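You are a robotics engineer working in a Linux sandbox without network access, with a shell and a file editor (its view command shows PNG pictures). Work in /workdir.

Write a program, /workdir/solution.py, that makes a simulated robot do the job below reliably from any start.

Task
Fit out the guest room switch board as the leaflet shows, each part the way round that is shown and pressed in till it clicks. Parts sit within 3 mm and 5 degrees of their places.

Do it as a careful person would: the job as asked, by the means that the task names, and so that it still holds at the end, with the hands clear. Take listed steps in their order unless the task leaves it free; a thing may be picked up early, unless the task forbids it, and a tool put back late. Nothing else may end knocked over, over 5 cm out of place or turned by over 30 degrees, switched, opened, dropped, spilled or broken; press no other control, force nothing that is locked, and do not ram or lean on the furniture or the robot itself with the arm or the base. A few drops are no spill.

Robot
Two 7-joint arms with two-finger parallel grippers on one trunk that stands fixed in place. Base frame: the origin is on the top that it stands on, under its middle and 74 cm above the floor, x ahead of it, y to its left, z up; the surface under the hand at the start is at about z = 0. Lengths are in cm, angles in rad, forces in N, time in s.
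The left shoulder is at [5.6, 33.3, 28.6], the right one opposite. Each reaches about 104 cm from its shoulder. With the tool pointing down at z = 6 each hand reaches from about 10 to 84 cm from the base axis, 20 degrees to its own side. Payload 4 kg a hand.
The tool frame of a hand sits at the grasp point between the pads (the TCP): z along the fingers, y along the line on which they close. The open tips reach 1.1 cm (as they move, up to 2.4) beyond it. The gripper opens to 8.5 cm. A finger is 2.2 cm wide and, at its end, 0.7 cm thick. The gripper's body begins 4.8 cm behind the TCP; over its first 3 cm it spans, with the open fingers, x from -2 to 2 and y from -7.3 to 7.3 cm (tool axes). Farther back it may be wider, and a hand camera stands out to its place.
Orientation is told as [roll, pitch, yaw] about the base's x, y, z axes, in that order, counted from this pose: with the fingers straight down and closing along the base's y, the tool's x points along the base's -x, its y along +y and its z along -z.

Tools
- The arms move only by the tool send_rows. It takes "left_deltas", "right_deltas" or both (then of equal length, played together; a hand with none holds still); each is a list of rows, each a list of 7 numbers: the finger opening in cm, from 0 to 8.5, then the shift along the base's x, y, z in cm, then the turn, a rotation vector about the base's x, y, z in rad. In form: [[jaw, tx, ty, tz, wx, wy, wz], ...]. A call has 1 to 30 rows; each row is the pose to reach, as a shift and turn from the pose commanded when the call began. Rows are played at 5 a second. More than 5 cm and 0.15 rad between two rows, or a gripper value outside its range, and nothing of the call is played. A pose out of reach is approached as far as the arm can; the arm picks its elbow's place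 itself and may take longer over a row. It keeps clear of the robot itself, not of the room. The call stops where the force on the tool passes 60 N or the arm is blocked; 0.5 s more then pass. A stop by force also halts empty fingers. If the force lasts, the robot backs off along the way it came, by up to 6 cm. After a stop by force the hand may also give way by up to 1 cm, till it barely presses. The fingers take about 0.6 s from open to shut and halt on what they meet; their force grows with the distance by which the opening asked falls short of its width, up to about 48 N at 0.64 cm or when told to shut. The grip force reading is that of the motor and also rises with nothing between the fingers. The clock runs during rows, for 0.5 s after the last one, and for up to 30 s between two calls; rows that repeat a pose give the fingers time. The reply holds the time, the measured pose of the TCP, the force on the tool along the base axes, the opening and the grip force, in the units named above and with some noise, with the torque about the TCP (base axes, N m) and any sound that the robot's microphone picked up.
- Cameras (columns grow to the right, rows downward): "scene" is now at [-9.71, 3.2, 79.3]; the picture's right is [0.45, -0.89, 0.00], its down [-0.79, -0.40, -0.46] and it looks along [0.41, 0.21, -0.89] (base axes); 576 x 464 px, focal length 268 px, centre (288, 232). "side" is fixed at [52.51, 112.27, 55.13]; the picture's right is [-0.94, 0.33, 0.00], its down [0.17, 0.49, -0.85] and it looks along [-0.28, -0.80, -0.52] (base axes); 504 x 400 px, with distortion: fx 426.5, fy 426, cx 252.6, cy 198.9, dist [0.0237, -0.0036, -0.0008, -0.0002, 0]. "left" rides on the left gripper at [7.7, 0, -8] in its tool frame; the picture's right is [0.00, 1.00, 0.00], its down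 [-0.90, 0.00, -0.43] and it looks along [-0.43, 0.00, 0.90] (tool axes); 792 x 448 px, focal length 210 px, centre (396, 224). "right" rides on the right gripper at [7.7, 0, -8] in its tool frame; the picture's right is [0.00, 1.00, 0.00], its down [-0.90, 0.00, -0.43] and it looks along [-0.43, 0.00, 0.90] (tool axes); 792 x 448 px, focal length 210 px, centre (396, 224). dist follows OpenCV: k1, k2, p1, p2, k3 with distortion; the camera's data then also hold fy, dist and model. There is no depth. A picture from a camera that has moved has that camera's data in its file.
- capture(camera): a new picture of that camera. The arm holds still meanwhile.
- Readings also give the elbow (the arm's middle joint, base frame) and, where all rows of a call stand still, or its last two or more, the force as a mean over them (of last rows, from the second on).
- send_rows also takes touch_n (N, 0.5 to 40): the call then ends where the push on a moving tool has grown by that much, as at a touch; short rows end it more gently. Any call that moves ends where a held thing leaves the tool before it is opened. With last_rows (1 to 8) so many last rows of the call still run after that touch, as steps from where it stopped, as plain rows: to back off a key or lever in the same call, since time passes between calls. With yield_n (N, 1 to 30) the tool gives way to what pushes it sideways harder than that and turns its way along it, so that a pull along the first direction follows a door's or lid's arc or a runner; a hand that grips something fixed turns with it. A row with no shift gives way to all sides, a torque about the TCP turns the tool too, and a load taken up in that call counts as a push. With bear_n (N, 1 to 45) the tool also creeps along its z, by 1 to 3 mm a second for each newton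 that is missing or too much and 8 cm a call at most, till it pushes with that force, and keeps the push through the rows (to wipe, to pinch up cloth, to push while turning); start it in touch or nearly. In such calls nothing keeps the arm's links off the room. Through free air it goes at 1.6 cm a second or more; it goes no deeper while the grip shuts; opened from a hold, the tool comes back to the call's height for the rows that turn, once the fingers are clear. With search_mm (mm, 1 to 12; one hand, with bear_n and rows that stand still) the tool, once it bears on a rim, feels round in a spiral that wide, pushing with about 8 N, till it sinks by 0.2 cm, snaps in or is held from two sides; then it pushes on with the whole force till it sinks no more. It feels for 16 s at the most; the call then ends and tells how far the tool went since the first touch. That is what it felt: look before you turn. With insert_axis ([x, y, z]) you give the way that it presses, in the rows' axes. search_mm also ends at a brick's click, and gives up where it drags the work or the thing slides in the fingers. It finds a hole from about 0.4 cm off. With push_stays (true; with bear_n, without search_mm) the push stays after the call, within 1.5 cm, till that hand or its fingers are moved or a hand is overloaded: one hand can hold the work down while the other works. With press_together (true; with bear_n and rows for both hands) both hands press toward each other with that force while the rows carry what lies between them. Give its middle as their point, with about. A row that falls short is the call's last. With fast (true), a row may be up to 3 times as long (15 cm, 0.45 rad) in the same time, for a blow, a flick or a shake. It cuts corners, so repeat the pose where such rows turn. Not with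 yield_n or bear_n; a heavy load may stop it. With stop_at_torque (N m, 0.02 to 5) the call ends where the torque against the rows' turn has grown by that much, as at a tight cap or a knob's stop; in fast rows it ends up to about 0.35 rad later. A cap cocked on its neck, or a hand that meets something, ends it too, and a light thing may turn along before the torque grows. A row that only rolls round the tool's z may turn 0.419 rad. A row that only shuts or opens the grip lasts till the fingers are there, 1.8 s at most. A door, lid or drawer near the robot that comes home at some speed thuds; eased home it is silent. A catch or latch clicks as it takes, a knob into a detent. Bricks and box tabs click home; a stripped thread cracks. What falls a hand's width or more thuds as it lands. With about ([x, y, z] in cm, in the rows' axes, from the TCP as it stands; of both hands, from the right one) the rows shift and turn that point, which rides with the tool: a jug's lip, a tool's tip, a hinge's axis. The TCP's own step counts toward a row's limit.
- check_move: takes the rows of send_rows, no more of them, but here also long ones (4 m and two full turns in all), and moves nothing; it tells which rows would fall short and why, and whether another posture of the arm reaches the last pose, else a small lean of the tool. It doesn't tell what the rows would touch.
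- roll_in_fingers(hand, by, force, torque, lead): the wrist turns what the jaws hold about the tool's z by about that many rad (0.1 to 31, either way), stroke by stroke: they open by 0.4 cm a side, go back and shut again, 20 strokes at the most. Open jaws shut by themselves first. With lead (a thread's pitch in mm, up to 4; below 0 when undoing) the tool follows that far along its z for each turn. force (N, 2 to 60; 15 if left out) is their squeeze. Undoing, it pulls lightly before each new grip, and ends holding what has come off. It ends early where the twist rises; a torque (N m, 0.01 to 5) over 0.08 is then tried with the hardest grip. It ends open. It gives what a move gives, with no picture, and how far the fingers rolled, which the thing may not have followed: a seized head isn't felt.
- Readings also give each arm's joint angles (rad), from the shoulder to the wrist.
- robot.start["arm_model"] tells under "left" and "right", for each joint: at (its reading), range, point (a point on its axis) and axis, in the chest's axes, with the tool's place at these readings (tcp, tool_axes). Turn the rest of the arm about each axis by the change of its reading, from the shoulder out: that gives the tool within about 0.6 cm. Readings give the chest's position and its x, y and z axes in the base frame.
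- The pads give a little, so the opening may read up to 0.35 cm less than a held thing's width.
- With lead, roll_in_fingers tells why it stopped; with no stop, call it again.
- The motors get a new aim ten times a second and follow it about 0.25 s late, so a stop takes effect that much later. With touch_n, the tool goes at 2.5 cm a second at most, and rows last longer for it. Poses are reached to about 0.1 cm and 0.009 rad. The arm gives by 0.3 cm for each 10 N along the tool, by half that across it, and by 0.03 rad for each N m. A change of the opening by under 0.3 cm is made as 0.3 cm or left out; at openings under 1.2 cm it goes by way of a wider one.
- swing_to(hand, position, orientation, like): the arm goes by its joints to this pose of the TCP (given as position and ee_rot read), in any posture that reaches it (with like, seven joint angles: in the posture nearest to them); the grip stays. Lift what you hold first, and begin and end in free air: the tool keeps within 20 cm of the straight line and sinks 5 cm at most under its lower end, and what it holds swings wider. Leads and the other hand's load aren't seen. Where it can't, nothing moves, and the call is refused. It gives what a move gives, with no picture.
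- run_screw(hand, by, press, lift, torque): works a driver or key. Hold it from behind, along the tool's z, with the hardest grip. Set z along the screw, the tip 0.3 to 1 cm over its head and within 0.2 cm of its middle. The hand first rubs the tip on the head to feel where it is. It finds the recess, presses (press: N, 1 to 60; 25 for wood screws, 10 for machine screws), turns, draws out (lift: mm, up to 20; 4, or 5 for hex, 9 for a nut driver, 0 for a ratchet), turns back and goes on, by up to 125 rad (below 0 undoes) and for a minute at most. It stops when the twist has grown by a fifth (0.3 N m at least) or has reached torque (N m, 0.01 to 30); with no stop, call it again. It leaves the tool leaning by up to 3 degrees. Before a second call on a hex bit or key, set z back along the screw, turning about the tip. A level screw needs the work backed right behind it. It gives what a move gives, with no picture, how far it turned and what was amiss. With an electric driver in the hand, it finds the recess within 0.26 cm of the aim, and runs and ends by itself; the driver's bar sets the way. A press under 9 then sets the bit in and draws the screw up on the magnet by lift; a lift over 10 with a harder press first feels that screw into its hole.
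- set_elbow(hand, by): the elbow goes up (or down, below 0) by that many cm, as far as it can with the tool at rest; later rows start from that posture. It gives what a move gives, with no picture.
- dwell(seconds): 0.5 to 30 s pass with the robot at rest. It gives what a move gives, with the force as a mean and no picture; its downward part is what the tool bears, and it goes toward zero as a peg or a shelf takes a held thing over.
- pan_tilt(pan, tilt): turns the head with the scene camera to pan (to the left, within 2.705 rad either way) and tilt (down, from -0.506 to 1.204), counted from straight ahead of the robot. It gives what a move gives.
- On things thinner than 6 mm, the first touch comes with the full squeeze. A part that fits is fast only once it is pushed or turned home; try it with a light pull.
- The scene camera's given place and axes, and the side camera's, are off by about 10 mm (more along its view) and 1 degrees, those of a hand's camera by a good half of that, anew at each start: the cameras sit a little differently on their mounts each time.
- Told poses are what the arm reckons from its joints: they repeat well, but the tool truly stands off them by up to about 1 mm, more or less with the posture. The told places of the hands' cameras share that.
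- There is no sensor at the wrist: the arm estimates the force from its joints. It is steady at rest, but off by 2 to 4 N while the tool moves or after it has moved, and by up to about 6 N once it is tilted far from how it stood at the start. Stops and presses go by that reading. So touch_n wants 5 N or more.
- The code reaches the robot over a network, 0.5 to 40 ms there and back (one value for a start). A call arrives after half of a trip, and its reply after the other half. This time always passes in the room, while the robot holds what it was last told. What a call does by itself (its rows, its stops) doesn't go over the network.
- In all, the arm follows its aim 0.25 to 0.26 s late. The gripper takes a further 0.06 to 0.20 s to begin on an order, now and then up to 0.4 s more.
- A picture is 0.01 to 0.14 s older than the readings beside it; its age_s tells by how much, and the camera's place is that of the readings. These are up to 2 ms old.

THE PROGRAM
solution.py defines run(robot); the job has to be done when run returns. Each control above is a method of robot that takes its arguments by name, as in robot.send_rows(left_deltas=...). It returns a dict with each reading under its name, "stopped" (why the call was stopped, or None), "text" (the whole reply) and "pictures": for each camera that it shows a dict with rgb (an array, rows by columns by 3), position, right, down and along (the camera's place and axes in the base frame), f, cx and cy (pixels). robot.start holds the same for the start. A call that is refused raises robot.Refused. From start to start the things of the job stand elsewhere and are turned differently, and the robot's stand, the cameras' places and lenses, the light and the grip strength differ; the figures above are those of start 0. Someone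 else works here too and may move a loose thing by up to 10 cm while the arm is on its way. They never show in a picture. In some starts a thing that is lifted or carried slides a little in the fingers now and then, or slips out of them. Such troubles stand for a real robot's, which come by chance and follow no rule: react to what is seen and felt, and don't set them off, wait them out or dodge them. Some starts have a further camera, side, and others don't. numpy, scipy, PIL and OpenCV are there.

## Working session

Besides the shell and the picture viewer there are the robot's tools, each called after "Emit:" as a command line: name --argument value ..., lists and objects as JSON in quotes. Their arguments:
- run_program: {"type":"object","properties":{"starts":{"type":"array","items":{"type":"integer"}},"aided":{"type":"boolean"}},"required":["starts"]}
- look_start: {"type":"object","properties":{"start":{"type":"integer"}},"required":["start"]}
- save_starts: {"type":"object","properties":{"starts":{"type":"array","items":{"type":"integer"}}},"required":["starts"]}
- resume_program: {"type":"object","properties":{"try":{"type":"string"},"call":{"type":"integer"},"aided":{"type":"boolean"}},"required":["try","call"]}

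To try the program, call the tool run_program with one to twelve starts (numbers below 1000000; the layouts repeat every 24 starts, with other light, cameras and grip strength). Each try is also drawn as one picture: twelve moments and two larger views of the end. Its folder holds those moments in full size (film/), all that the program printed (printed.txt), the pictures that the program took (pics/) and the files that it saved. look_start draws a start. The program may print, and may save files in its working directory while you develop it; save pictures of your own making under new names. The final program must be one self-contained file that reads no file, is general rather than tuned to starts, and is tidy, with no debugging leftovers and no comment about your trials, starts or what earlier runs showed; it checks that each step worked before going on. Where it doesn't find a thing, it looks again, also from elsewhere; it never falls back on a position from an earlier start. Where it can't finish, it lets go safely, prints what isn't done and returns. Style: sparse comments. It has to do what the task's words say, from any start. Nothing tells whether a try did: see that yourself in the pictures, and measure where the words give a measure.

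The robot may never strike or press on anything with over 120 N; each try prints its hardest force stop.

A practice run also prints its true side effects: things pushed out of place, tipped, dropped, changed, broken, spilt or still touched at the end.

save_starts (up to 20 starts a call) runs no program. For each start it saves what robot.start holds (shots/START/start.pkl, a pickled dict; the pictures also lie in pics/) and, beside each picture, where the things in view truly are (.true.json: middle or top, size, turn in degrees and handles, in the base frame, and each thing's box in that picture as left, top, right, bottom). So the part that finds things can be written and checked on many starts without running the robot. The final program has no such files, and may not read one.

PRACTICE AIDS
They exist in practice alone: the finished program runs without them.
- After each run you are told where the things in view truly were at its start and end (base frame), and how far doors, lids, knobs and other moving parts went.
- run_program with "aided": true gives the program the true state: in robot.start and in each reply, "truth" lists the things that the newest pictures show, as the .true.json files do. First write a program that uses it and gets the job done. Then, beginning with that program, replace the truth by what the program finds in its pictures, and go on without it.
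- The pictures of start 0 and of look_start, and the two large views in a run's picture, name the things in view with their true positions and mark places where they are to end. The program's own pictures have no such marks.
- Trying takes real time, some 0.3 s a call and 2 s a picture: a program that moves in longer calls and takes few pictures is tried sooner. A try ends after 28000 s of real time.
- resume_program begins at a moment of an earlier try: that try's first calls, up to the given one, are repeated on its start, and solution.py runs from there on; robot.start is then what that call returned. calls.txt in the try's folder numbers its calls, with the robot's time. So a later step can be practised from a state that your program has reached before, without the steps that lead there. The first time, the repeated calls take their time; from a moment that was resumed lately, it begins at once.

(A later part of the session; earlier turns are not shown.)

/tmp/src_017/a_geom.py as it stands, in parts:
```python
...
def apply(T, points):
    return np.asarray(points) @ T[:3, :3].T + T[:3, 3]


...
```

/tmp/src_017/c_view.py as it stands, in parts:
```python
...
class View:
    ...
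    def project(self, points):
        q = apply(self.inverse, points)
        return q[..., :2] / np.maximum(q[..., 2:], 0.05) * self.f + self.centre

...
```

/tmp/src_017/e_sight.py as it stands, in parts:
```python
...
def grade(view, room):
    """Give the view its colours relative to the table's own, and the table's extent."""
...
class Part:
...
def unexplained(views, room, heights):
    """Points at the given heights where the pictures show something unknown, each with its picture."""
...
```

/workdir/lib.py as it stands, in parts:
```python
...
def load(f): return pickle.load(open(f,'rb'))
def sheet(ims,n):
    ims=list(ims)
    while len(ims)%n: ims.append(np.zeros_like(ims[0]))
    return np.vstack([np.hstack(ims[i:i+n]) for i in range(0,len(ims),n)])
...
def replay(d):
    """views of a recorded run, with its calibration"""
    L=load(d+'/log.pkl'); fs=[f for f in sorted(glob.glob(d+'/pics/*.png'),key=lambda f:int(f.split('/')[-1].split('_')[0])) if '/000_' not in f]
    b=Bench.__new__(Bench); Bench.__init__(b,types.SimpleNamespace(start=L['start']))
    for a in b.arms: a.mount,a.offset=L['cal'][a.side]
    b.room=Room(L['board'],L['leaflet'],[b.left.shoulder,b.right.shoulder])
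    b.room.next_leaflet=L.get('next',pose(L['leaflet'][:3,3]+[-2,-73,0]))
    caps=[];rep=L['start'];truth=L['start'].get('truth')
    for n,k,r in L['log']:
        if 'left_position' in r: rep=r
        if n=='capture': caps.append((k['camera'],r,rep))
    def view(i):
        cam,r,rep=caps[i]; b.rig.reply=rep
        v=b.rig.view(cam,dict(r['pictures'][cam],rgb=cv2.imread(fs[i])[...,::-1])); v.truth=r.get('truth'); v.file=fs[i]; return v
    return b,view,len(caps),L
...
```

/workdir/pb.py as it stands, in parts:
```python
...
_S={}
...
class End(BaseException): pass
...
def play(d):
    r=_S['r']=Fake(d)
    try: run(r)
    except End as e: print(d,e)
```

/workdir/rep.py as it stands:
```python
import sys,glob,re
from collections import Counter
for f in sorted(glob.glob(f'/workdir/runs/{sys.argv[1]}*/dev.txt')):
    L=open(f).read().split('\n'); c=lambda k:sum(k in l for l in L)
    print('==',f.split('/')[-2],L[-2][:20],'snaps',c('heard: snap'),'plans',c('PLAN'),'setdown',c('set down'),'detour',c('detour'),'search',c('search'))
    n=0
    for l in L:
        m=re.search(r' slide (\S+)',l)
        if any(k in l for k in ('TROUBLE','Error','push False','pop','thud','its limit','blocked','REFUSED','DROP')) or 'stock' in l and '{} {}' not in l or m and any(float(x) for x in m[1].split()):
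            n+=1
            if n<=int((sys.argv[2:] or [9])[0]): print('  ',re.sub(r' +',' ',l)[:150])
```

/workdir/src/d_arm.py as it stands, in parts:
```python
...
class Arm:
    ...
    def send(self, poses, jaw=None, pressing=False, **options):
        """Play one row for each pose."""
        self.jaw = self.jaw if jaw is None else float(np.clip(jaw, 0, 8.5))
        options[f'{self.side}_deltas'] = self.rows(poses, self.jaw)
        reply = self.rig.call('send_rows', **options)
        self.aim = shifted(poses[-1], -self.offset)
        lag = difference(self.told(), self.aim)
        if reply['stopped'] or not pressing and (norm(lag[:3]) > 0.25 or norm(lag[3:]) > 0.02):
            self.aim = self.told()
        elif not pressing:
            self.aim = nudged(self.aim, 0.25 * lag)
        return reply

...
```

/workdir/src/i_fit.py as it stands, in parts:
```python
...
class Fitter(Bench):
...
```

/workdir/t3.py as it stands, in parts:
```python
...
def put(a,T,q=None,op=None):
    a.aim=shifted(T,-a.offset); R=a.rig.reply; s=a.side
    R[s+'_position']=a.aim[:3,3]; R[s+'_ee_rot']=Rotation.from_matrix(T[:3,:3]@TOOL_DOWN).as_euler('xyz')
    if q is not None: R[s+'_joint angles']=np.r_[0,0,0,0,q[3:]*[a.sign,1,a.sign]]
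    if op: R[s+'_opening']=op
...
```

Emit:
run_program --starts '[7,11,13,14,16,17,18]'

```text
start 7: the program ran to its end; ended at 826 s after 667 calls; force stops 0; side effects: none; picture: runs/017_start7/film.png
truly, at the start (base frame, cm): neon indicator middle [26.0, 46.7, 1.2], turned -32.0 degrees; rocker switch middle [35.9, 44.3, 1.4], turned -161.0 degrees; rocker switch middle [28.2, 71.1, 1.4], turned -43.0 degrees; rocker switch middle [17.0, 40.5, 1.4], turned -122.0 degrees; rocker switch middle [17.1, 49.7, 1.4], turned 129.0 degrees; rocker switch middle [35.0, 50.8, 1.4], turned -55.0 degrees; rocker switch middle [43.4, 47.9, 1.4], turned 147.0 degrees; rocker switch middle [9.2, 56.5, 1.4], turned -96.0 degrees; rocker switch middle [18.2, 59.2, 1.4], turned -21.0 degrees; grey fuse holder middle [31.2, 63.7, 1.4], turned 28.0 degrees; fan regulator middle [44.5, 35.5, 1.8], turned -175.0 degrees; blue chime switch middle [50.1, 65.8, 1.4], turned 164.0 degrees; three-pin outlet middle [47.6, 57.2, 1.4], turned 26.0 degrees; black aerial outlet middle [15.6, 26.9, 1.4], turned 113.0 degrees; three-pin outlet middle [43.7, 19.5, 1.4], turned -41.0 degrees; brown fan knob middle [36.9, 3.7, 0.7], turned -3.0 degrees
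truly, at the end (base frame, cm): neon indicator middle [33.6, 36.8, 3.7], turned -90.0 degrees; rocker switch middle [33.6, 31.9, 3.4], turned -90.0 degrees; rocker switch middle [33.6, 24.5, 3.4], turned -90.0 degrees; rocker switch middle [33.6, 34.3, 3.4], turned -90.0 degrees; rocker switch middle [33.7, 29.4, 3.4], turned -90.0 degrees; rocker switch middle [33.6, 19.6, 3.4], turned -90.0 degrees; rocker switch middle [33.6, 17.2, 3.4], turned -90.0 degrees; rocker switch middle [33.6, 22.1, 3.4], turned -90.0 degrees; rocker switch middle [33.6, 27.0, 3.4], turned -90.0 degrees; grey fuse holder middle [26.4, 36.8, 3.4], turned 90.0 degrees; fan regulator middle [26.4, 33.1, 3.8], turned -90.0 degrees; blue chime switch middle [26.4, 29.4, 3.4], turned -90.0 degrees; three-pin outlet middle [26.4, 18.4, 3.4], turned -90.0 degrees; black aerial outlet middle [26.4, 22.1, 3.4], turned -90.0 degrees; three-pin outlet middle [26.4, 25.8, 3.4], turned -90.0 degrees; brown fan knob middle [26.4, 33.1, 5.5], turned 27.0 degrees

start 11: the program ran to its end; ended at 852 s after 664 calls; force stops 0; side effects: none; picture: runs/017_start11/film.png
truly, at the start (base frame, cm): neon indicator middle [40.2, 43.7, 1.2], turned -18.0 degrees; rocker switch middle [18.9, 49.6, 1.4], turned 145.0 degrees; rocker switch middle [27.0, 61.3, 1.4], turned -134.0 degrees; rocker switch middle [26.6, 85.5, 1.4], turned -10.0 degrees; rocker switch middle [14.6, 77.9, 1.4], turned -153.0 degrees; rocker switch middle [44.3, 56.0, 1.4], turned 173.0 degrees; rocker switch middle [3.7, 53.8, 1.4], turned 96.0 degrees; rocker switch middle [29.1, 53.1, 1.4], turned -53.0 degrees; rocker switch middle [43.7, 34.4, 1.4], turned 164.0 degrees; grey fuse holder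 middle [21.1, 67.3, 1.4], turned -99.0 degrees; fan regulator middle [41.8, 63.6, 1.8], turned -49.0 degrees; blue chime switch middle [37.4, 73.9, 1.4], turned 0.0 degrees; three-pin outlet middle [18.1, 41.1, 1.4], turned 12.0 degrees; black aerial outlet middle [51.2, 69.8, 1.4], turned 180.0 degrees; three-pin outlet middle [46.0, 20.5, 1.4], turned -78.0 degrees; brown fan knob middle [5.4, 22.7, 0.7], turned 171.0 degrees
truly, at the end (base frame, cm): neon indicator middle [33.7, 41.8, 3.7], turned -90.0 degrees; rocker switch middle [33.6, 39.3, 3.4], turned -90.0 degrees; rocker switch middle [33.6, 27.1, 3.4], turned -90.0 degrees; rocker switch middle [33.6, 34.4, 3.4], turned -89.0 degrees; rocker switch middle [33.6, 32.0, 3.4], turned -90.0 degrees; rocker switch middle [33.6, 29.5, 3.4], turned -90.0 degrees; rocker switch middle [33.6, 36.9, 3.4], turned -90.0 degrees; rocker switch middle [33.6, 24.6, 3.4], turned -90.0 degrees; rocker switch middle [33.6, 22.2, 3.4], turned -90.0 degrees; grey fuse holder middle [26.4, 41.8, 3.4], turned -90.0 degrees; fan regulator middle [26.4, 38.1, 3.8], turned -90.0 degrees; blue chime switch middle [26.4, 34.4, 3.4], turned -90.0 degrees; three-pin outlet middle [26.4, 23.4, 3.4], turned -90.0 degrees; black aerial outlet middle [26.4, 27.1, 3.4], turned 90.0 degrees; three-pin outlet middle [26.4, 30.8, 3.4], turned -90.0 degrees; brown fan knob middle [26.4, 38.1, 5.5], turned -113.0 degrees
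rocker: the fingers met something on the way down

start 13: the program ran to its end; ended at 804 s after 661 calls; force stops 0; side effects: none; picture: runs/017_start13/film.png
truly, at the start (base frame, cm): neon indicator middle [33.2, 66.0, 1.2], turned -111.0 degrees; rocker switch middle [3.9, 57.0, 1.4], turned -106.0 degrees; rocker switch middle [52.9, 53.3, 1.4], turned -176.0 degrees; rocker switch middle [16.8, 34.3, 1.4], turned -168.0 degrees; rocker switch middle [45.1, 32.5, 1.4], turned -164.0 degrees; rocker switch middle [15.8, 42.4, 1.4], turned -103.0 degrees; rocker switch middle [5.6, 44.3, 1.4], turned -135.0 degrees; rocker switch middle [19.6, 65.7, 1.4], turned -97.0 degrees; rocker switch middle [40.2, 53.6, 1.4], turned 31.0 degrees; grey fuse holder middle [31.0, 47.2, 1.4], turned 150.0 degrees; fan regulator middle [8.8, 11.0, 1.8], turned 162.0 degrees; blue chime switch middle [15.3, 55.6, 1.4], turned 126.0 degrees; three-pin outlet middle [42.1, 67.9, 1.4], turned -156.0 degrees; black aerial outlet middle [44.6, 21.0, 1.4], turned -21.0 degrees; three-pin outlet middle [46.2, 41.1, 1.4], turned -175.0 degrees; brown fan knob middle [46.8, 6.7, 0.7], turned -164.0 degrees
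truly, at the end (base frame, cm): neon indicator middle [33.6, 31.8, 3.7], turned -90.0 degrees; rocker switch middle [33.6, 17.1, 3.4], turned -90.0 degrees; rocker switch middle [33.6, 22.0, 3.4], turned -90.0 degrees; rocker switch middle [33.6, 26.9, 3.4], turned -90.0 degrees; rocker switch middle [33.6, 14.6, 3.4], turned -90.0 degrees; rocker switch middle [33.6, 24.4, 3.4], turned -91.0 degrees; rocker switch middle [33.6, 29.3, 3.4], turned -90.0 degrees; rocker switch middle [33.6, 19.5, 3.4], turned -90.0 degrees; rocker switch middle [33.6, 12.2, 3.4], turned -90.0 degrees; grey fuse holder middle [26.4, 31.8, 3.4], turned 90.0 degrees; fan regulator middle [26.4, 28.1, 3.8], turned -90.0 degrees; blue chime switch middle [26.4, 24.4, 3.4], turned -90.0 degrees; three-pin outlet middle [26.4, 20.8, 3.4], turned -90.0 degrees; black aerial outlet middle [26.4, 17.1, 3.4], turned 90.0 degrees; three-pin outlet middle [26.4, 13.4, 3.4], turned -90.0 degrees; brown fan knob middle [26.4, 28.1, 5.5], turned 172.0 degrees

start 14: the program ran to its end; ended at 866 s after 661 calls; force stops 0; side effects: none; picture: runs/017_start14/film.png
truly, at the start (base frame, cm): neon indicator middle [17.8, 56.4, 1.2], turned 18.0 degrees; rocker switch middle [27.2, 58.6, 1.4], turned -122.0 degrees; rocker switch middle [33.3, 51.6, 1.4], turned -165.0 degrees; rocker switch middle [34.0, 40.4, 1.4], turned 113.0 degrees; rocker switch middle [50.8, 69.1, 1.4], turned -163.0 degrees; rocker switch middle [11.5, 40.2, 1.4], turned -118.0 degrees; rocker switch middle [18.1, 47.9, 1.4], turned 50.0 degrees; rocker switch middle [28.1, 45.7, 1.4], turned 8.0 degrees; rocker switch middle [48.5, 59.8, 1.4], turned 121.0 degrees; grey fuse holder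 middle [23.5, 40.3, 1.4], turned -171.0 degrees; fan regulator middle [56.0, 52.5, 1.8], turned 150.0 degrees; blue chime switch middle [14.7, 26.6, 1.4], turned 98.0 degrees; three-pin outlet middle [43.3, 49.2, 1.4], turned -111.0 degrees; black aerial outlet middle [29.1, 63.9, 1.4], turned 100.0 degrees; three-pin outlet middle [42.2, 14.6, 1.4], turned -176.0 degrees; brown fan knob middle [11.0, 15.3, 0.7], turned 13.0 degrees
truly, at the end (base frame, cm): neon indicator middle [33.7, 31.8, 3.7], turned 90.0 degrees; rocker switch middle [33.6, 22.0, 3.4], turned -90.0 degrees; rocker switch middle [33.6, 14.6, 3.4], turned -90.0 degrees; rocker switch middle [33.6, 12.2, 3.4], turned -90.0 degrees; rocker switch middle [33.6, 26.9, 3.4], turned -90.0 degrees; rocker switch middle [33.6, 29.3, 3.4], turned -90.0 degrees; rocker switch middle [33.6, 24.4, 3.4], turned -90.0 degrees; rocker switch middle [33.6, 19.5, 3.4], turned -90.0 degrees; rocker switch middle [33.6, 17.1, 3.4], turned -90.0 degrees; grey fuse holder middle [26.4, 31.8, 3.4], turned 90.0 degrees; fan regulator middle [26.4, 28.1, 3.8], turned -90.0 degrees; blue chime switch middle [26.4, 24.4, 3.4], turned -90.0 degrees; three-pin outlet middle [26.4, 13.4, 3.4], turned -90.0 degrees; black aerial outlet middle [26.4, 17.1, 3.4], turned 90.0 degrees; three-pin outlet middle [26.4, 20.8, 3.4], turned -90.0 degrees; brown fan knob middle [26.4, 28.1, 5.5], turned 8.0 degrees
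rocker: the fingers did not close on it

start 16: the program ran to its end; ended at 1596 s after 1005 calls; force stops 0; side effects: none; picture: runs/017_start16/film.png
truly, at the start (base frame, cm): neon indicator middle [25.2, 68.6, 1.2], turned 51.0 degrees; rocker switch middle [5.0, 68.7, 1.4], turned -29.0 degrees; rocker switch middle [40.1, 58.5, 1.4], turned -41.0 degrees; rocker switch middle [21.2, 44.0, 1.4], turned -3.0 degrees; rocker switch middle [21.9, 61.5, 1.4], turned 101.0 degrees; rocker switch middle [11.9, 47.7, 1.4], turned -34.0 degrees; rocker switch middle [49.1, 78.3, 1.4], turned 162.0 degrees; rocker switch middle [45.0, 67.7, 1.4], turned -72.0 degrees; rocker switch middle [37.1, 49.7, 1.4], turned 25.0 degrees; grey fuse holder middle [29.7, 59.7, 1.4], turned -79.0 degrees; fan regulator middle [46.7, 34.4, 1.8], turned 15.0 degrees; blue chime switch middle [27.1, 47.8, 1.4], turned 28.0 degrees; three-pin outlet middle [45.8, 48.9, 1.4], turned -85.0 degrees; black aerial outlet middle [12.8, 25.2, 1.4], turned 53.0 degrees; three-pin outlet middle [41.1, 14.9, 1.4], turned -137.0 degrees; brown fan knob middle [43.9, 25.5, 0.7], turned 95.0 degrees
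truly, at the end (base frame, cm): neon indicator middle [33.7, 41.8, 3.7], turned 90.0 degrees; rocker switch middle [33.7, 32.0, 3.4], turned -90.0 degrees; rocker switch middle [33.6, 22.2, 3.4], turned -90.0 degrees; rocker switch middle [33.7, 39.3, 3.4], turned -90.0 degrees; rocker switch middle [33.6, 29.5, 3.4], turned -90.0 degrees; rocker switch middle [33.7, 36.9, 3.4], turned -90.0 degrees; rocker switch middle [33.7, 34.4, 3.4], turned -90.0 degrees; rocker switch middle [33.7, 27.1, 3.4], turned -90.0 degrees; rocker switch middle [33.6, 24.6, 3.4], turned -90.0 degrees; grey fuse holder middle [29.7, 59.7, 1.4], turned -79.0 degrees; fan regulator middle [46.7, 34.4, 1.8], turned 14.0 degrees; blue chime switch middle [27.1, 47.8, 1.4], turned 28.0 degrees; three-pin outlet middle [45.9, 39.2, 1.4], turned -75.0 degrees; black aerial outlet middle [12.8, 25.2, 1.4], turned 53.0 degrees; three-pin outlet middle [29.3, 31.8, 5.2], turned -81.0 degrees; brown fan knob middle [43.9, 25.5, 0.7], turned 95.0 degrees
rocker: the fingers met something on the way down
outlet: stopped in row 12 (right hand): the held thing left the tool; the commanded pose is now the measured one
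outlet: the arm fell short
outlet: the arm fell short
outlet: the arm fell short
outlet: the arm fell short
outlet: the arm fell short
outlet: the arm fell short
outlet: the arm fell short
outlet: the arm fell short
outlet: the arm fell short
outlet: stopped in row 5 (left hand): the held thing left the tool; the commanded pose is now the measured one
outlet: the arm fell short
outlet: the arm fell short
outlet: the arm fell short
outlet: the arm fell short
outlet: the arm fell short
outlet: the arm fell short
outlet: the arm fell short
Stopped: the outlet could not be fitted. Not fitted: outlet, outlet, fuse holder, regulator, aerial, chime, carrier, lens, knob, frame.

start 17: the program ran to its end; ended at 820 s after 662 calls; force stops 0; side effects: none; picture: runs/017_start17/film.png
truly, at the start (base frame, cm): neon indicator middle [37.6, 62.4, 1.2], turned 46.0 degrees; rocker switch middle [24.3, 50.8, 1.4], turned -120.0 degrees; rocker switch middle [11.3, 43.3, 1.4], turned 50.0 degrees; rocker switch middle [17.0, 30.9, 1.4], turned 85.0 degrees; rocker switch middle [36.9, 52.8, 1.4], turned -115.0 degrees; rocker switch middle [47.5, 41.8, 1.4], turned 150.0 degrees; rocker switch middle [42.1, 71.5, 1.4], turned -3.0 degrees; rocker switch middle [19.2, 74.7, 1.4], turned 123.0 degrees; rocker switch middle [52.1, 60.1, 1.4], turned 159.0 degrees; grey fuse holder middle [3.2, 65.4, 1.4], turned 52.0 degrees; fan regulator middle [45.0, 54.6, 1.8], turned 20.0 degrees; blue chime switch middle [20.1, 59.4, 1.4], turned -87.0 degrees; three-pin outlet middle [40.6, 35.0, 1.4], turned 158.0 degrees; black aerial outlet middle [10.5, 57.5, 1.4], turned -96.0 degrees; three-pin outlet middle [45.1, 24.3, 1.4], turned -127.0 degrees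; brown fan knob middle [17.0, 15.8, 0.7], turned -63.0 degrees
truly, at the end (base frame, cm): neon indicator middle [33.7, 41.8, 3.7], turned 90.0 degrees; rocker switch middle [33.6, 24.6, 3.4], turned -90.0 degrees; rocker switch middle [33.7, 36.9, 3.4], turned -90.0 degrees; rocker switch middle [33.7, 39.3, 3.4], turned -90.0 degrees; rocker switch middle [33.6, 27.1, 3.4], turned -90.0 degrees; rocker switch middle [33.6, 22.2, 3.4], turned -90.0 degrees; rocker switch middle [33.7, 32.0, 3.4], turned -90.0 degrees; rocker switch middle [33.6, 29.5, 3.4], turned -90.0 degrees; rocker switch middle [33.7, 34.4, 3.4], turned -90.0 degrees; grey fuse holder middle [26.5, 41.8, 3.4], turned 90.0 degrees; fan regulator middle [26.4, 38.1, 3.8], turned -90.0 degrees; blue chime switch middle [26.4, 34.4, 3.4], turned -90.0 degrees; three-pin outlet middle [26.4, 23.4, 3.4], turned -90.0 degrees; black aerial outlet middle [26.4, 27.1, 3.4], turned 90.0 degrees; three-pin outlet middle [26.4, 30.8, 3.4], turned -90.0 degrees; brown fan knob middle [26.4, 38.1, 5.5], turned -18.0 degrees

start 18: the program ran to its end; ended at 851 s after 677 calls; force stops 0; side effects: none; picture: runs/017_start18/film.png
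truly, at the start (base frame, cm): neon indicator middle [6.4, 62.8, 1.2], turned 168.0 degrees; rocker switch middle [18.9, 79.6, 1.4], turned 99.0 degrees; rocker switch middle [29.4, 61.2, 1.4], turned -89.0 degrees; rocker switch middle [40.6, 72.5, 1.4], turned 50.0 degrees; rocker switch middle [43.7, 45.2, 1.4], turned -4.0 degrees; rocker switch middle [41.8, 54.1, 1.4], turned -80.0 degrees; rocker switch middle [26.7, 71.3, 1.4], turned 145.0 degrees; rocker switch middle [41.6, 60.1, 1.4], turned 29.0 degrees; rocker switch middle [26.9, 53.8, 1.4], turned -96.0 degrees; grey fuse holder middle [52.5, 62.1, 1.4], turned 104.0 degrees; fan regulator middle [20.5, 10.4, 1.8], turned 163.0 degrees; blue chime switch middle [31.9, 82.3, 1.4], turned -68.0 degrees; three-pin outlet middle [20.2, 45.7, 1.4], turned -91.0 degrees; black aerial outlet middle [17.5, 58.5, 1.4], turned 23.0 degrees; three-pin outlet middle [45.3, 17.3, 1.4], turned -18.0 degrees; brown fan knob middle [40.3, 11.3, 0.7], turned -88.0 degrees
truly, at the end (base frame, cm): neon indicator middle [33.7, 41.8, 3.7], turned 90.0 degrees; rocker switch middle [33.7, 39.3, 3.4], turned -90.0 degrees; rocker switch middle [33.6, 32.0, 3.4], turned -90.0 degrees; rocker switch middle [33.7, 36.9, 3.4], turned -90.0 degrees; rocker switch middle [33.6, 27.1, 3.4], turned -90.0 degrees; rocker switch middle [33.6, 24.6, 3.4], turned -90.0 degrees; rocker switch middle [33.6, 29.5, 3.4], turned -90.0 degrees; rocker switch middle [33.6, 34.4, 3.4], turned -90.0 degrees; rocker switch middle [33.6, 22.2, 3.4], turned -90.0 degrees; grey fuse holder middle [26.5, 41.8, 3.4], turned 90.0 degrees; fan regulator middle [26.4, 38.1, 3.8], turned -90.0 degrees; blue chime switch middle [26.5, 34.4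, 3.4], turned -90.0 degrees; three-pin outlet middle [26.4, 23.4, 3.4], turned -90.0 degrees; black aerial outlet middle [26.4, 27.1, 3.4], turned -90.0 degrees; three-pin outlet middle [26.4, 30.8, 3.4], turned -90.0 degrees; brown fan knob middle [26.4, 38.1, 5.5], turned -25.0 degrees
rocker: the fingers did not close on it
```

```bash
cd /workdir; python3 rep.py 017 7; cat > fin.py <<'E'
from lib import *
import sys
ims=[]
for d in sorted(glob.glob(f'runs/{sys.argv[1]}*/')):
    b,view,n,L=replay(d[:-1]); v=view(n-1)
    x,y=np.meshgrid(np.arange(-15,15,.06),np.arange(9,-9,-.06))
    px=v.project(apply(b.room.board,np.dstack([x,y,0*x+1]))).astype(np.float32)
    c=cv2.remap(cv2.imread(v.file),px[...,0],px[...,1],cv2.INTER_CUBIC)
    cv2.putText(c,d[14:-1],(5,20),0,.6,(0,0,255),2); ims.append(c)
cv2.imwrite('v/a.png',sheet(ims,3))
E
python3 fin.py 017
```

```text
== 017_start11 [664 p110 852s] real snaps 19 plans 28 setdown 3 detour 4 search 0
   [97 p26 132s] TROUBLE rocker the fingers met something on the way down
   [620 p107 787s] push False 1.49/0 1.04/2 0.65/3 0.24/3 0.07/10 0.02/14 side [0.04 0.01] [ 0.4 -1.7]
== 017_start13 [661 p109 804s] real snaps 19 plans 25 setdown 5 detour 0 search 0
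   [618 p106 744s] push False 1.55/0 1.03/1 0.56/0 0.20/0 0.02/7 -0.01/10 -0.02/16 side [ 0.03 -0.08] [-1. -0.4]
== 017_start14 [661 p107 866s] real snaps 19 plans 25 setdown 3 detour 2 search 0
   [196 p42 261s] TROUBLE rocker the fingers did not close on it
   [617 p104 804s] push False 1.51/0 1.06/1 0.58/1 0.15/1 0.10/8 0.03/13 side [ 0.06 -0.05] [-0.1 -0.3]
== 017_start16 [1005 p196 1596s] re snaps 9 plans 31 setdown 3 detour 2 search 26
   [218 p46 278s] TROUBLE rocker the fingers met something on the way down
   [357 p66 448s] TROUBLE outlet stopped in row 12 (right hand): the held thing left the tool; the commanded pose is now the measured one
   [556 p113 812s] TROUBLE outlet the arm fell short
   [587 p118 859s] TROUBLE outlet the arm fell short
   [614 p123 901s] TROUBLE outlet the arm fell short
   [641 p128 942s] TROUBLE outlet the arm fell short
   [668 p133 984s] TROUBLE outlet the arm fell short
== 017_start17 [662 p108 820s] real snaps 19 plans 24 setdown 5 detour 1 search 0
   [623 p105 768s] push False 1.51/0 1.02/0 0.58/0 0.11/-1 0.02/5 -0.01/12 side [ 0.03 -0.02] [0.7 0.3]
== 017_start18 [677 p117 851s] real snaps 19 plans 31 setdown 4 detour 0 search 1
   [144 p34 177s] TROUBLE rocker the fingers did not close on it
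   [157 p37 195s] slide 0.275 0.502
   [424 p80 522s] slide 0.325 0.639
   [477 p88 585s] slide 0.125 0.48
   [636 p114 797s] push False 1.51/0 1.06/-1 0.63/-1 0.18/0 0.10/9 0.02/11 0.02/15 side [0.08 0.01] [-0.2 0.1]
== 017_start7 [667 p108 826s] real snaps 19 plans 24 setdown 3 detour 3 search 0
   [398 p74 480s] push False 2.27/0 1.80/-0 1.62/4 1.60/8 1.56/13 side [-0.02 -0.08] [-2.1 -8.3]
   [406 p75 486s] push False 2.28/0 1.85/0 1.79/4 1.78/8 1.77/13 side [0.04 0.02] [-2.9 -5.5]
   [620 p105 762s] push False 1.53/0 1.06/3 0.63/3 0.23/3 0.13/10 0.10/13 side [ 0.05 -0.07] [-2.3 -1.4]
```

View /workdir/v/a.png

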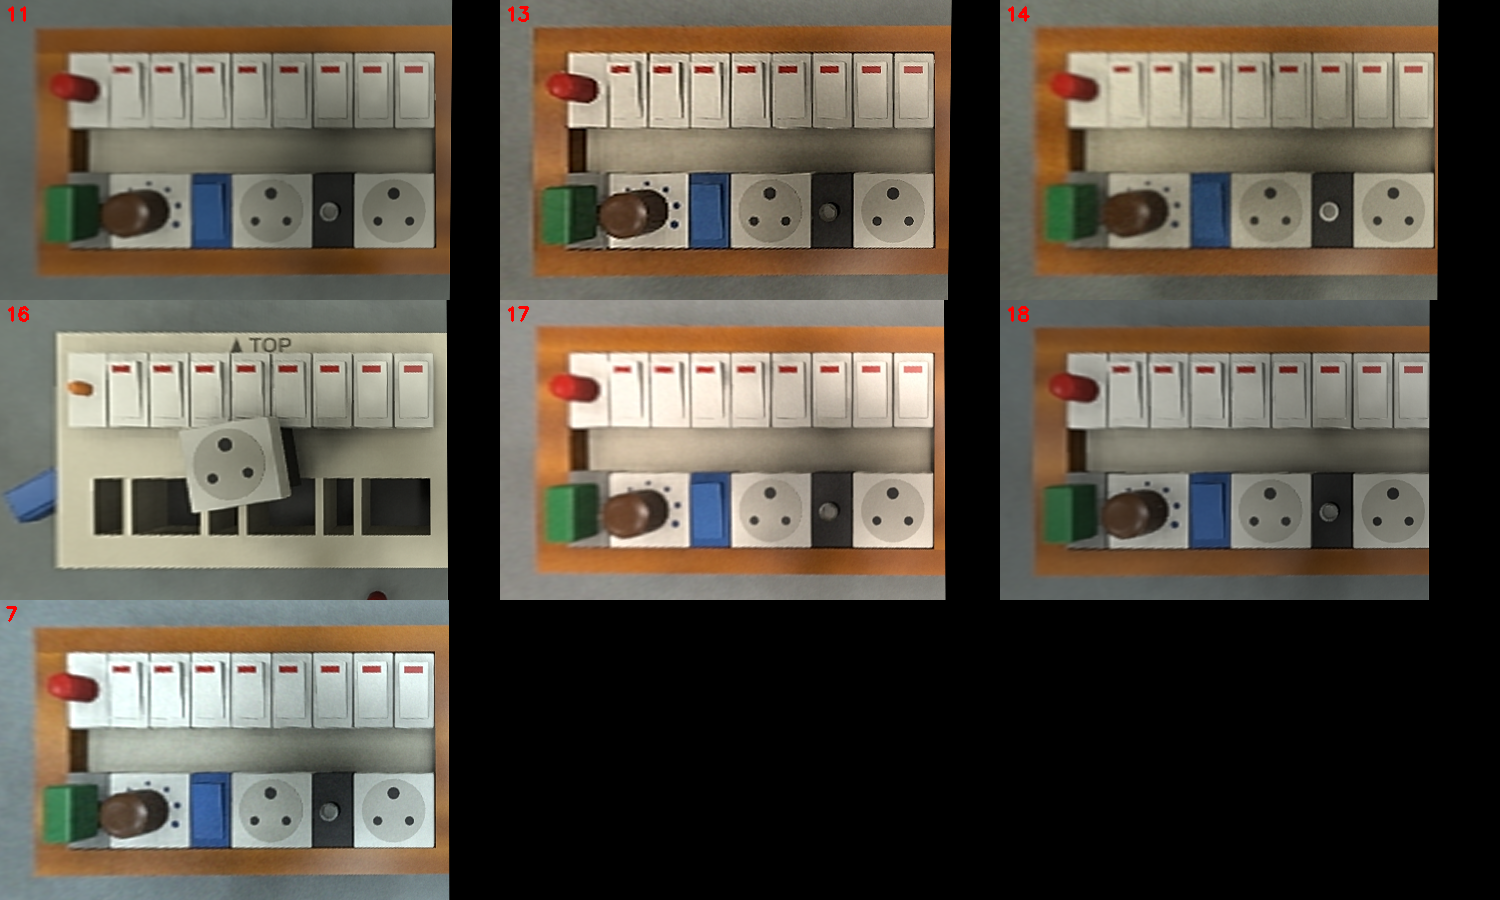

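```bash
cd /workdir && sed -n '/^\[357 /,/^\[620 /p' runs/017_start16/dev.txt | sed 's/  */ /g' | grep -v 'set_elbow' | cut -c1-165 | head -48; cat > q1.py <<'E'
from lib import *
b,view,n,L=replay('runs/017_start16')
for i in range(550,557):
    m,k,r=L['log'][i]
    for s in ('left','right'):
      if s+'_deltas' in k and m=='send_rows': print(i+1,s,len(k[s+'_deltas']),np.round(k[s+'_deltas'][-1],2),r[s+'_position'],r[s+'_ft_force'],np.round(r[s+'_joint angles'],2),r['stopped'])
E
python3 q1.py
```

```text
[357 p66 448s] < send_rows stopped in row 12 (right hand): the held thing left the tool; the commanded pose is now the measured one
[357 p66 448s] TROUBLE outlet stopped in row 12 (right hand): the held thing left the tool; the commanded pose is now the measured one
[359 p66 450s] search outlet [26.39 30.78 2.5 ]
[373 p69 473s] search outlet [30.05 37.98 3.8 ]
[388 p72 508s] search outlet [30.06 25.98 3.8 ]
[399 p75 540s] search outlet 1.0
[433 p85 580s] search outlet -1.0
[471 p96 634s] search outlet [ 3.27 21.31 0. ]
[476 p97 657s] detour
[482 p99 670s] search outlet [15.9 26.22 0. ]
[482 p99 670s] detour
[493 p102 685s] search outlet [15.9 39.78 0. ]
[507 p105 710s] search outlet [ 3.27 44.69 0. ]
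[529 p108 753s] search outlet [9. 0. 0.]
[545 p111 789s] PLAN outlet left direct cost 1.307 at [45.87 48.93 1.46] tilt [21. 21.] jaw 5.86
[550 p112 804s] hover [-0.04 0.02 0. 0. 0. 0. ] q 0.943 
[553 p113 808s] grasped op 0.03 off [-0.01 -0. 0. ] ag 0.644
[556 p113 812s] TROUBLE outlet the arm fell short
[559 p113 817s] < send_rows stopped in row 4 (left hand): the force on the tool changed by as much as was asked; the commanded pose now lies on the row's line, as fa
[561 p113 819s] search outlet [45.97 48.9 2.5 ]
[578 p116 847s] new outlet [46.03 48.87 1.46] [0. 0. 1.] 0.935
[578 p116 847s] PLAN outlet left direct cost 1.307 at [46.03 48.87 1.46] tilt [21. 21.] jaw 5.86
[581 p117 850s] hover [-0.02 -0.02 0. 0. 0. 0. ] q 0.943 
[584 p118 855s] grasped op 0.03 off [-0.07 -0. 0.03] ag 0.723
[587 p118 859s] TROUBLE outlet the arm fell short
[590 p118 864s] < send_rows stopped in row 4 (left hand): the force on the tool changed by as much as was asked; the commanded pose now lies on the row's line, as fa
[592 p118 866s] search outlet [46.09 48.73 2.5 ]
[605 p121 888s] new outlet [46.15 48.76 1.46] [0. 0. 1.] 0.935
[605 p121 888s] PLAN outlet left direct cost 1.307 at [46.15 48.76 1.46] tilt [21. 21.] jaw 5.86
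[608 p122 892s] hover [-0.03 0.03 0. 0. 0. 0. ] q 0.943 
[611 p123 897s] grasped op 0.03 off [-0.04 -0. 0.04] ag 0.78
[614 p123 901s] TROUBLE outlet the arm fell short
[617 p123 905s] < send_rows stopped in row 4 (left hand): the force on the tool changed by as much as was asked; the commanded pose now lies on the row's line, as fa
[619 p123 907s] search outlet [46.13 48.84 2.5 ]
[632 p126 930s] new outlet [46.22 48.78 1.46] [0. 0. 1.] 0.938
[632 p126 930s] PLAN outlet left direct cost 1.307 at [46.22 48.78 1.46] tilt [21. 21.] jaw 5.86
[635 p127 934s] hover [-0.03 0.04 0. 0. 0. 0. ] q 0.943 
[638 p128 939s] grasped op 0.03 off [-0.01 0. 0.03] ag 0.724
[641 p128 942s] TROUBLE outlet the arm fell short
[644 p128 947s] < send_rows stopped in row 4 (left hand): the force on the tool changed by as much as was asked; the commanded pose now lies on the row's line, as fa
[646 p128 949s] search outlet [46.22 48.8 2.5 ]
[659 p131 972s] new outlet [46.29 48.79 1.46] [0. 0. 1.] 0.918
[659 p131 972s] PLAN outlet left direct cost 1.307 at [46.29 48.79 1.46] tilt [21. 21.] jaw 5.86
[662 p132 975s] hover [-0.01 0.03 0. 0. 0. 0. ] q 0.868 
[665 p133 980s] grasped op 0.03 off [-0.03 0. 0.02] ag 0.785
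[668 p133 984s] TROUBLE outlet the arm fell short
[671 p133 989s] < send_rows stopped in row 4 (left hand): the force on the tool changed by as much as was asked; the commanded pose now lies on the row's line, as fa
[673 p133 991s] search outlet [46.31 48.82 2.5 ]
551 left 7 [ 5.86 -0.17  1.8  -5.33  0.    0.    0.  ] [45.87, 48.37, 4.44] [1.5, -1.2, 1.3] [0.19 0.71 0.44 2.   0.2  0.47 1.46] None
552 left 1 [ 0.    0.01  0.    0.   -0.    0.    0.  ] [45.95, 48.34, 4.43] [0.9, -1.6, 1.0] [0.19 0.71 0.43 1.99 0.2  0.47 1.46] None
554 left 3 [ 0.   -0.01  0.01  2.5  -0.    0.    0.  ] [45.9, 48.42, 6.98] [0.8, -0.2, -3.2] [0.19 0.65 0.44 1.98 0.21 0.53 1.47] None
556 left 11 [  0.   -19.43 -18.21   2.99  -0.     0.    -0.08] [26.36, 30.18, 10.92] [-1.6, 2.3, 30.6] [0.95 0.32 0.43 2.45 0.34 0.62 0.74] None
```

```bash
cd /workdir && cat > pb2.py <<'E'
"""pb2.py DIR: dump the room before every take_stock / choose -> DIR/rooms.pkl"""
from pb import *
import pb, builtins
from pb import _S
d=sys.argv[1]; rooms=[]; last=int((sys.argv[2:] or [1e9])[0])
def dump(s,*what):
    rooms.append((_S['r'].i,_S['r'].np,what,pickle.dumps(([(p.kind,p.T,p.quality) for p in s.room.loose],[(p.kind,p.T) for p in s.room.fitted],s.room.bare,s.room.clutter))))
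    if _S['r'].i>last: raise End('enough')
ts=Fitter.take_stock; co=Fitter.choose
Fitter.take_stock=lambda s,v,lost=None:(dump(s,'stock',len(v),lost),ts(s,v,lost))[1]
Fitter.choose=lambda s,k,seat:(dump(s,'choose',k,seat),co(s,k,seat))[1]
pb.print=lambda *a:builtins.print(*a) if 'runs' in str(a[0]) else 0
play(d); pickle.dump(rooms,open(d+'/rooms.pkl','wb'))
E
cat >> lib.py <<'E'
def room_at(d,call):
    """bench+room as dumped by pb2.py at the first take_stock/choose from this call on"""
    b,view,n,L=replay(d)
    i,p,what,s=next(r for r in load(d+'/rooms.pkl') if r[0]>=call); loose,fitted,b.room.bare,b.room.clutter=pickle.loads(s)
    for k,T,q in loose: P=Part(k,T); P.quality=q; b.room.loose.append(P)
    b.room.fitted=[Part(*f) for f in fitted]
    return b,view,p,what
E
SRC=/tmp/src_017 python3 pb2.py runs/017_start16 400; cat > q1.py <<'E'
from lib import *
b,view,p,what=room_at('runs/017_start16',373); print(p,what); r=b.room
V=[grade(view(i),r) for i in range(66,72)]; P=np.array([29.3,31.8,5.2]); ims=[]
for v in V:
    u=v.project(r.board[:3,3]).astype(int); w=np.s_[max(u[1]-130,0):max(u[1]-130,0)+260,u[0]-130:u[0]+130]
    ims+=[cv2.imread(v.file)[w],np.dstack([(-v.usual*85).astype(np.uint8)]*3)[w]]
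cv2.imwrite('v/a.png',cv2.resize(sheet(ims,6),None,fx=1.1,fy=1.1))
print([pt for _,pt in unexplained(V[:3],r,[5.3,2])])
E
python3 q1.py
```

```text
runs/017_start16 enough
69 ('stock', 3, 'outlet')
[array([26.027, 32.438,  5.3  ]), array([29.141, 28.622,  5.3  ]), array([26.872, 31.291,  5.3  ]), array([25.998, 29.714,  5.3  ]), array([26.851, 32.863,  5.3  ])]
```

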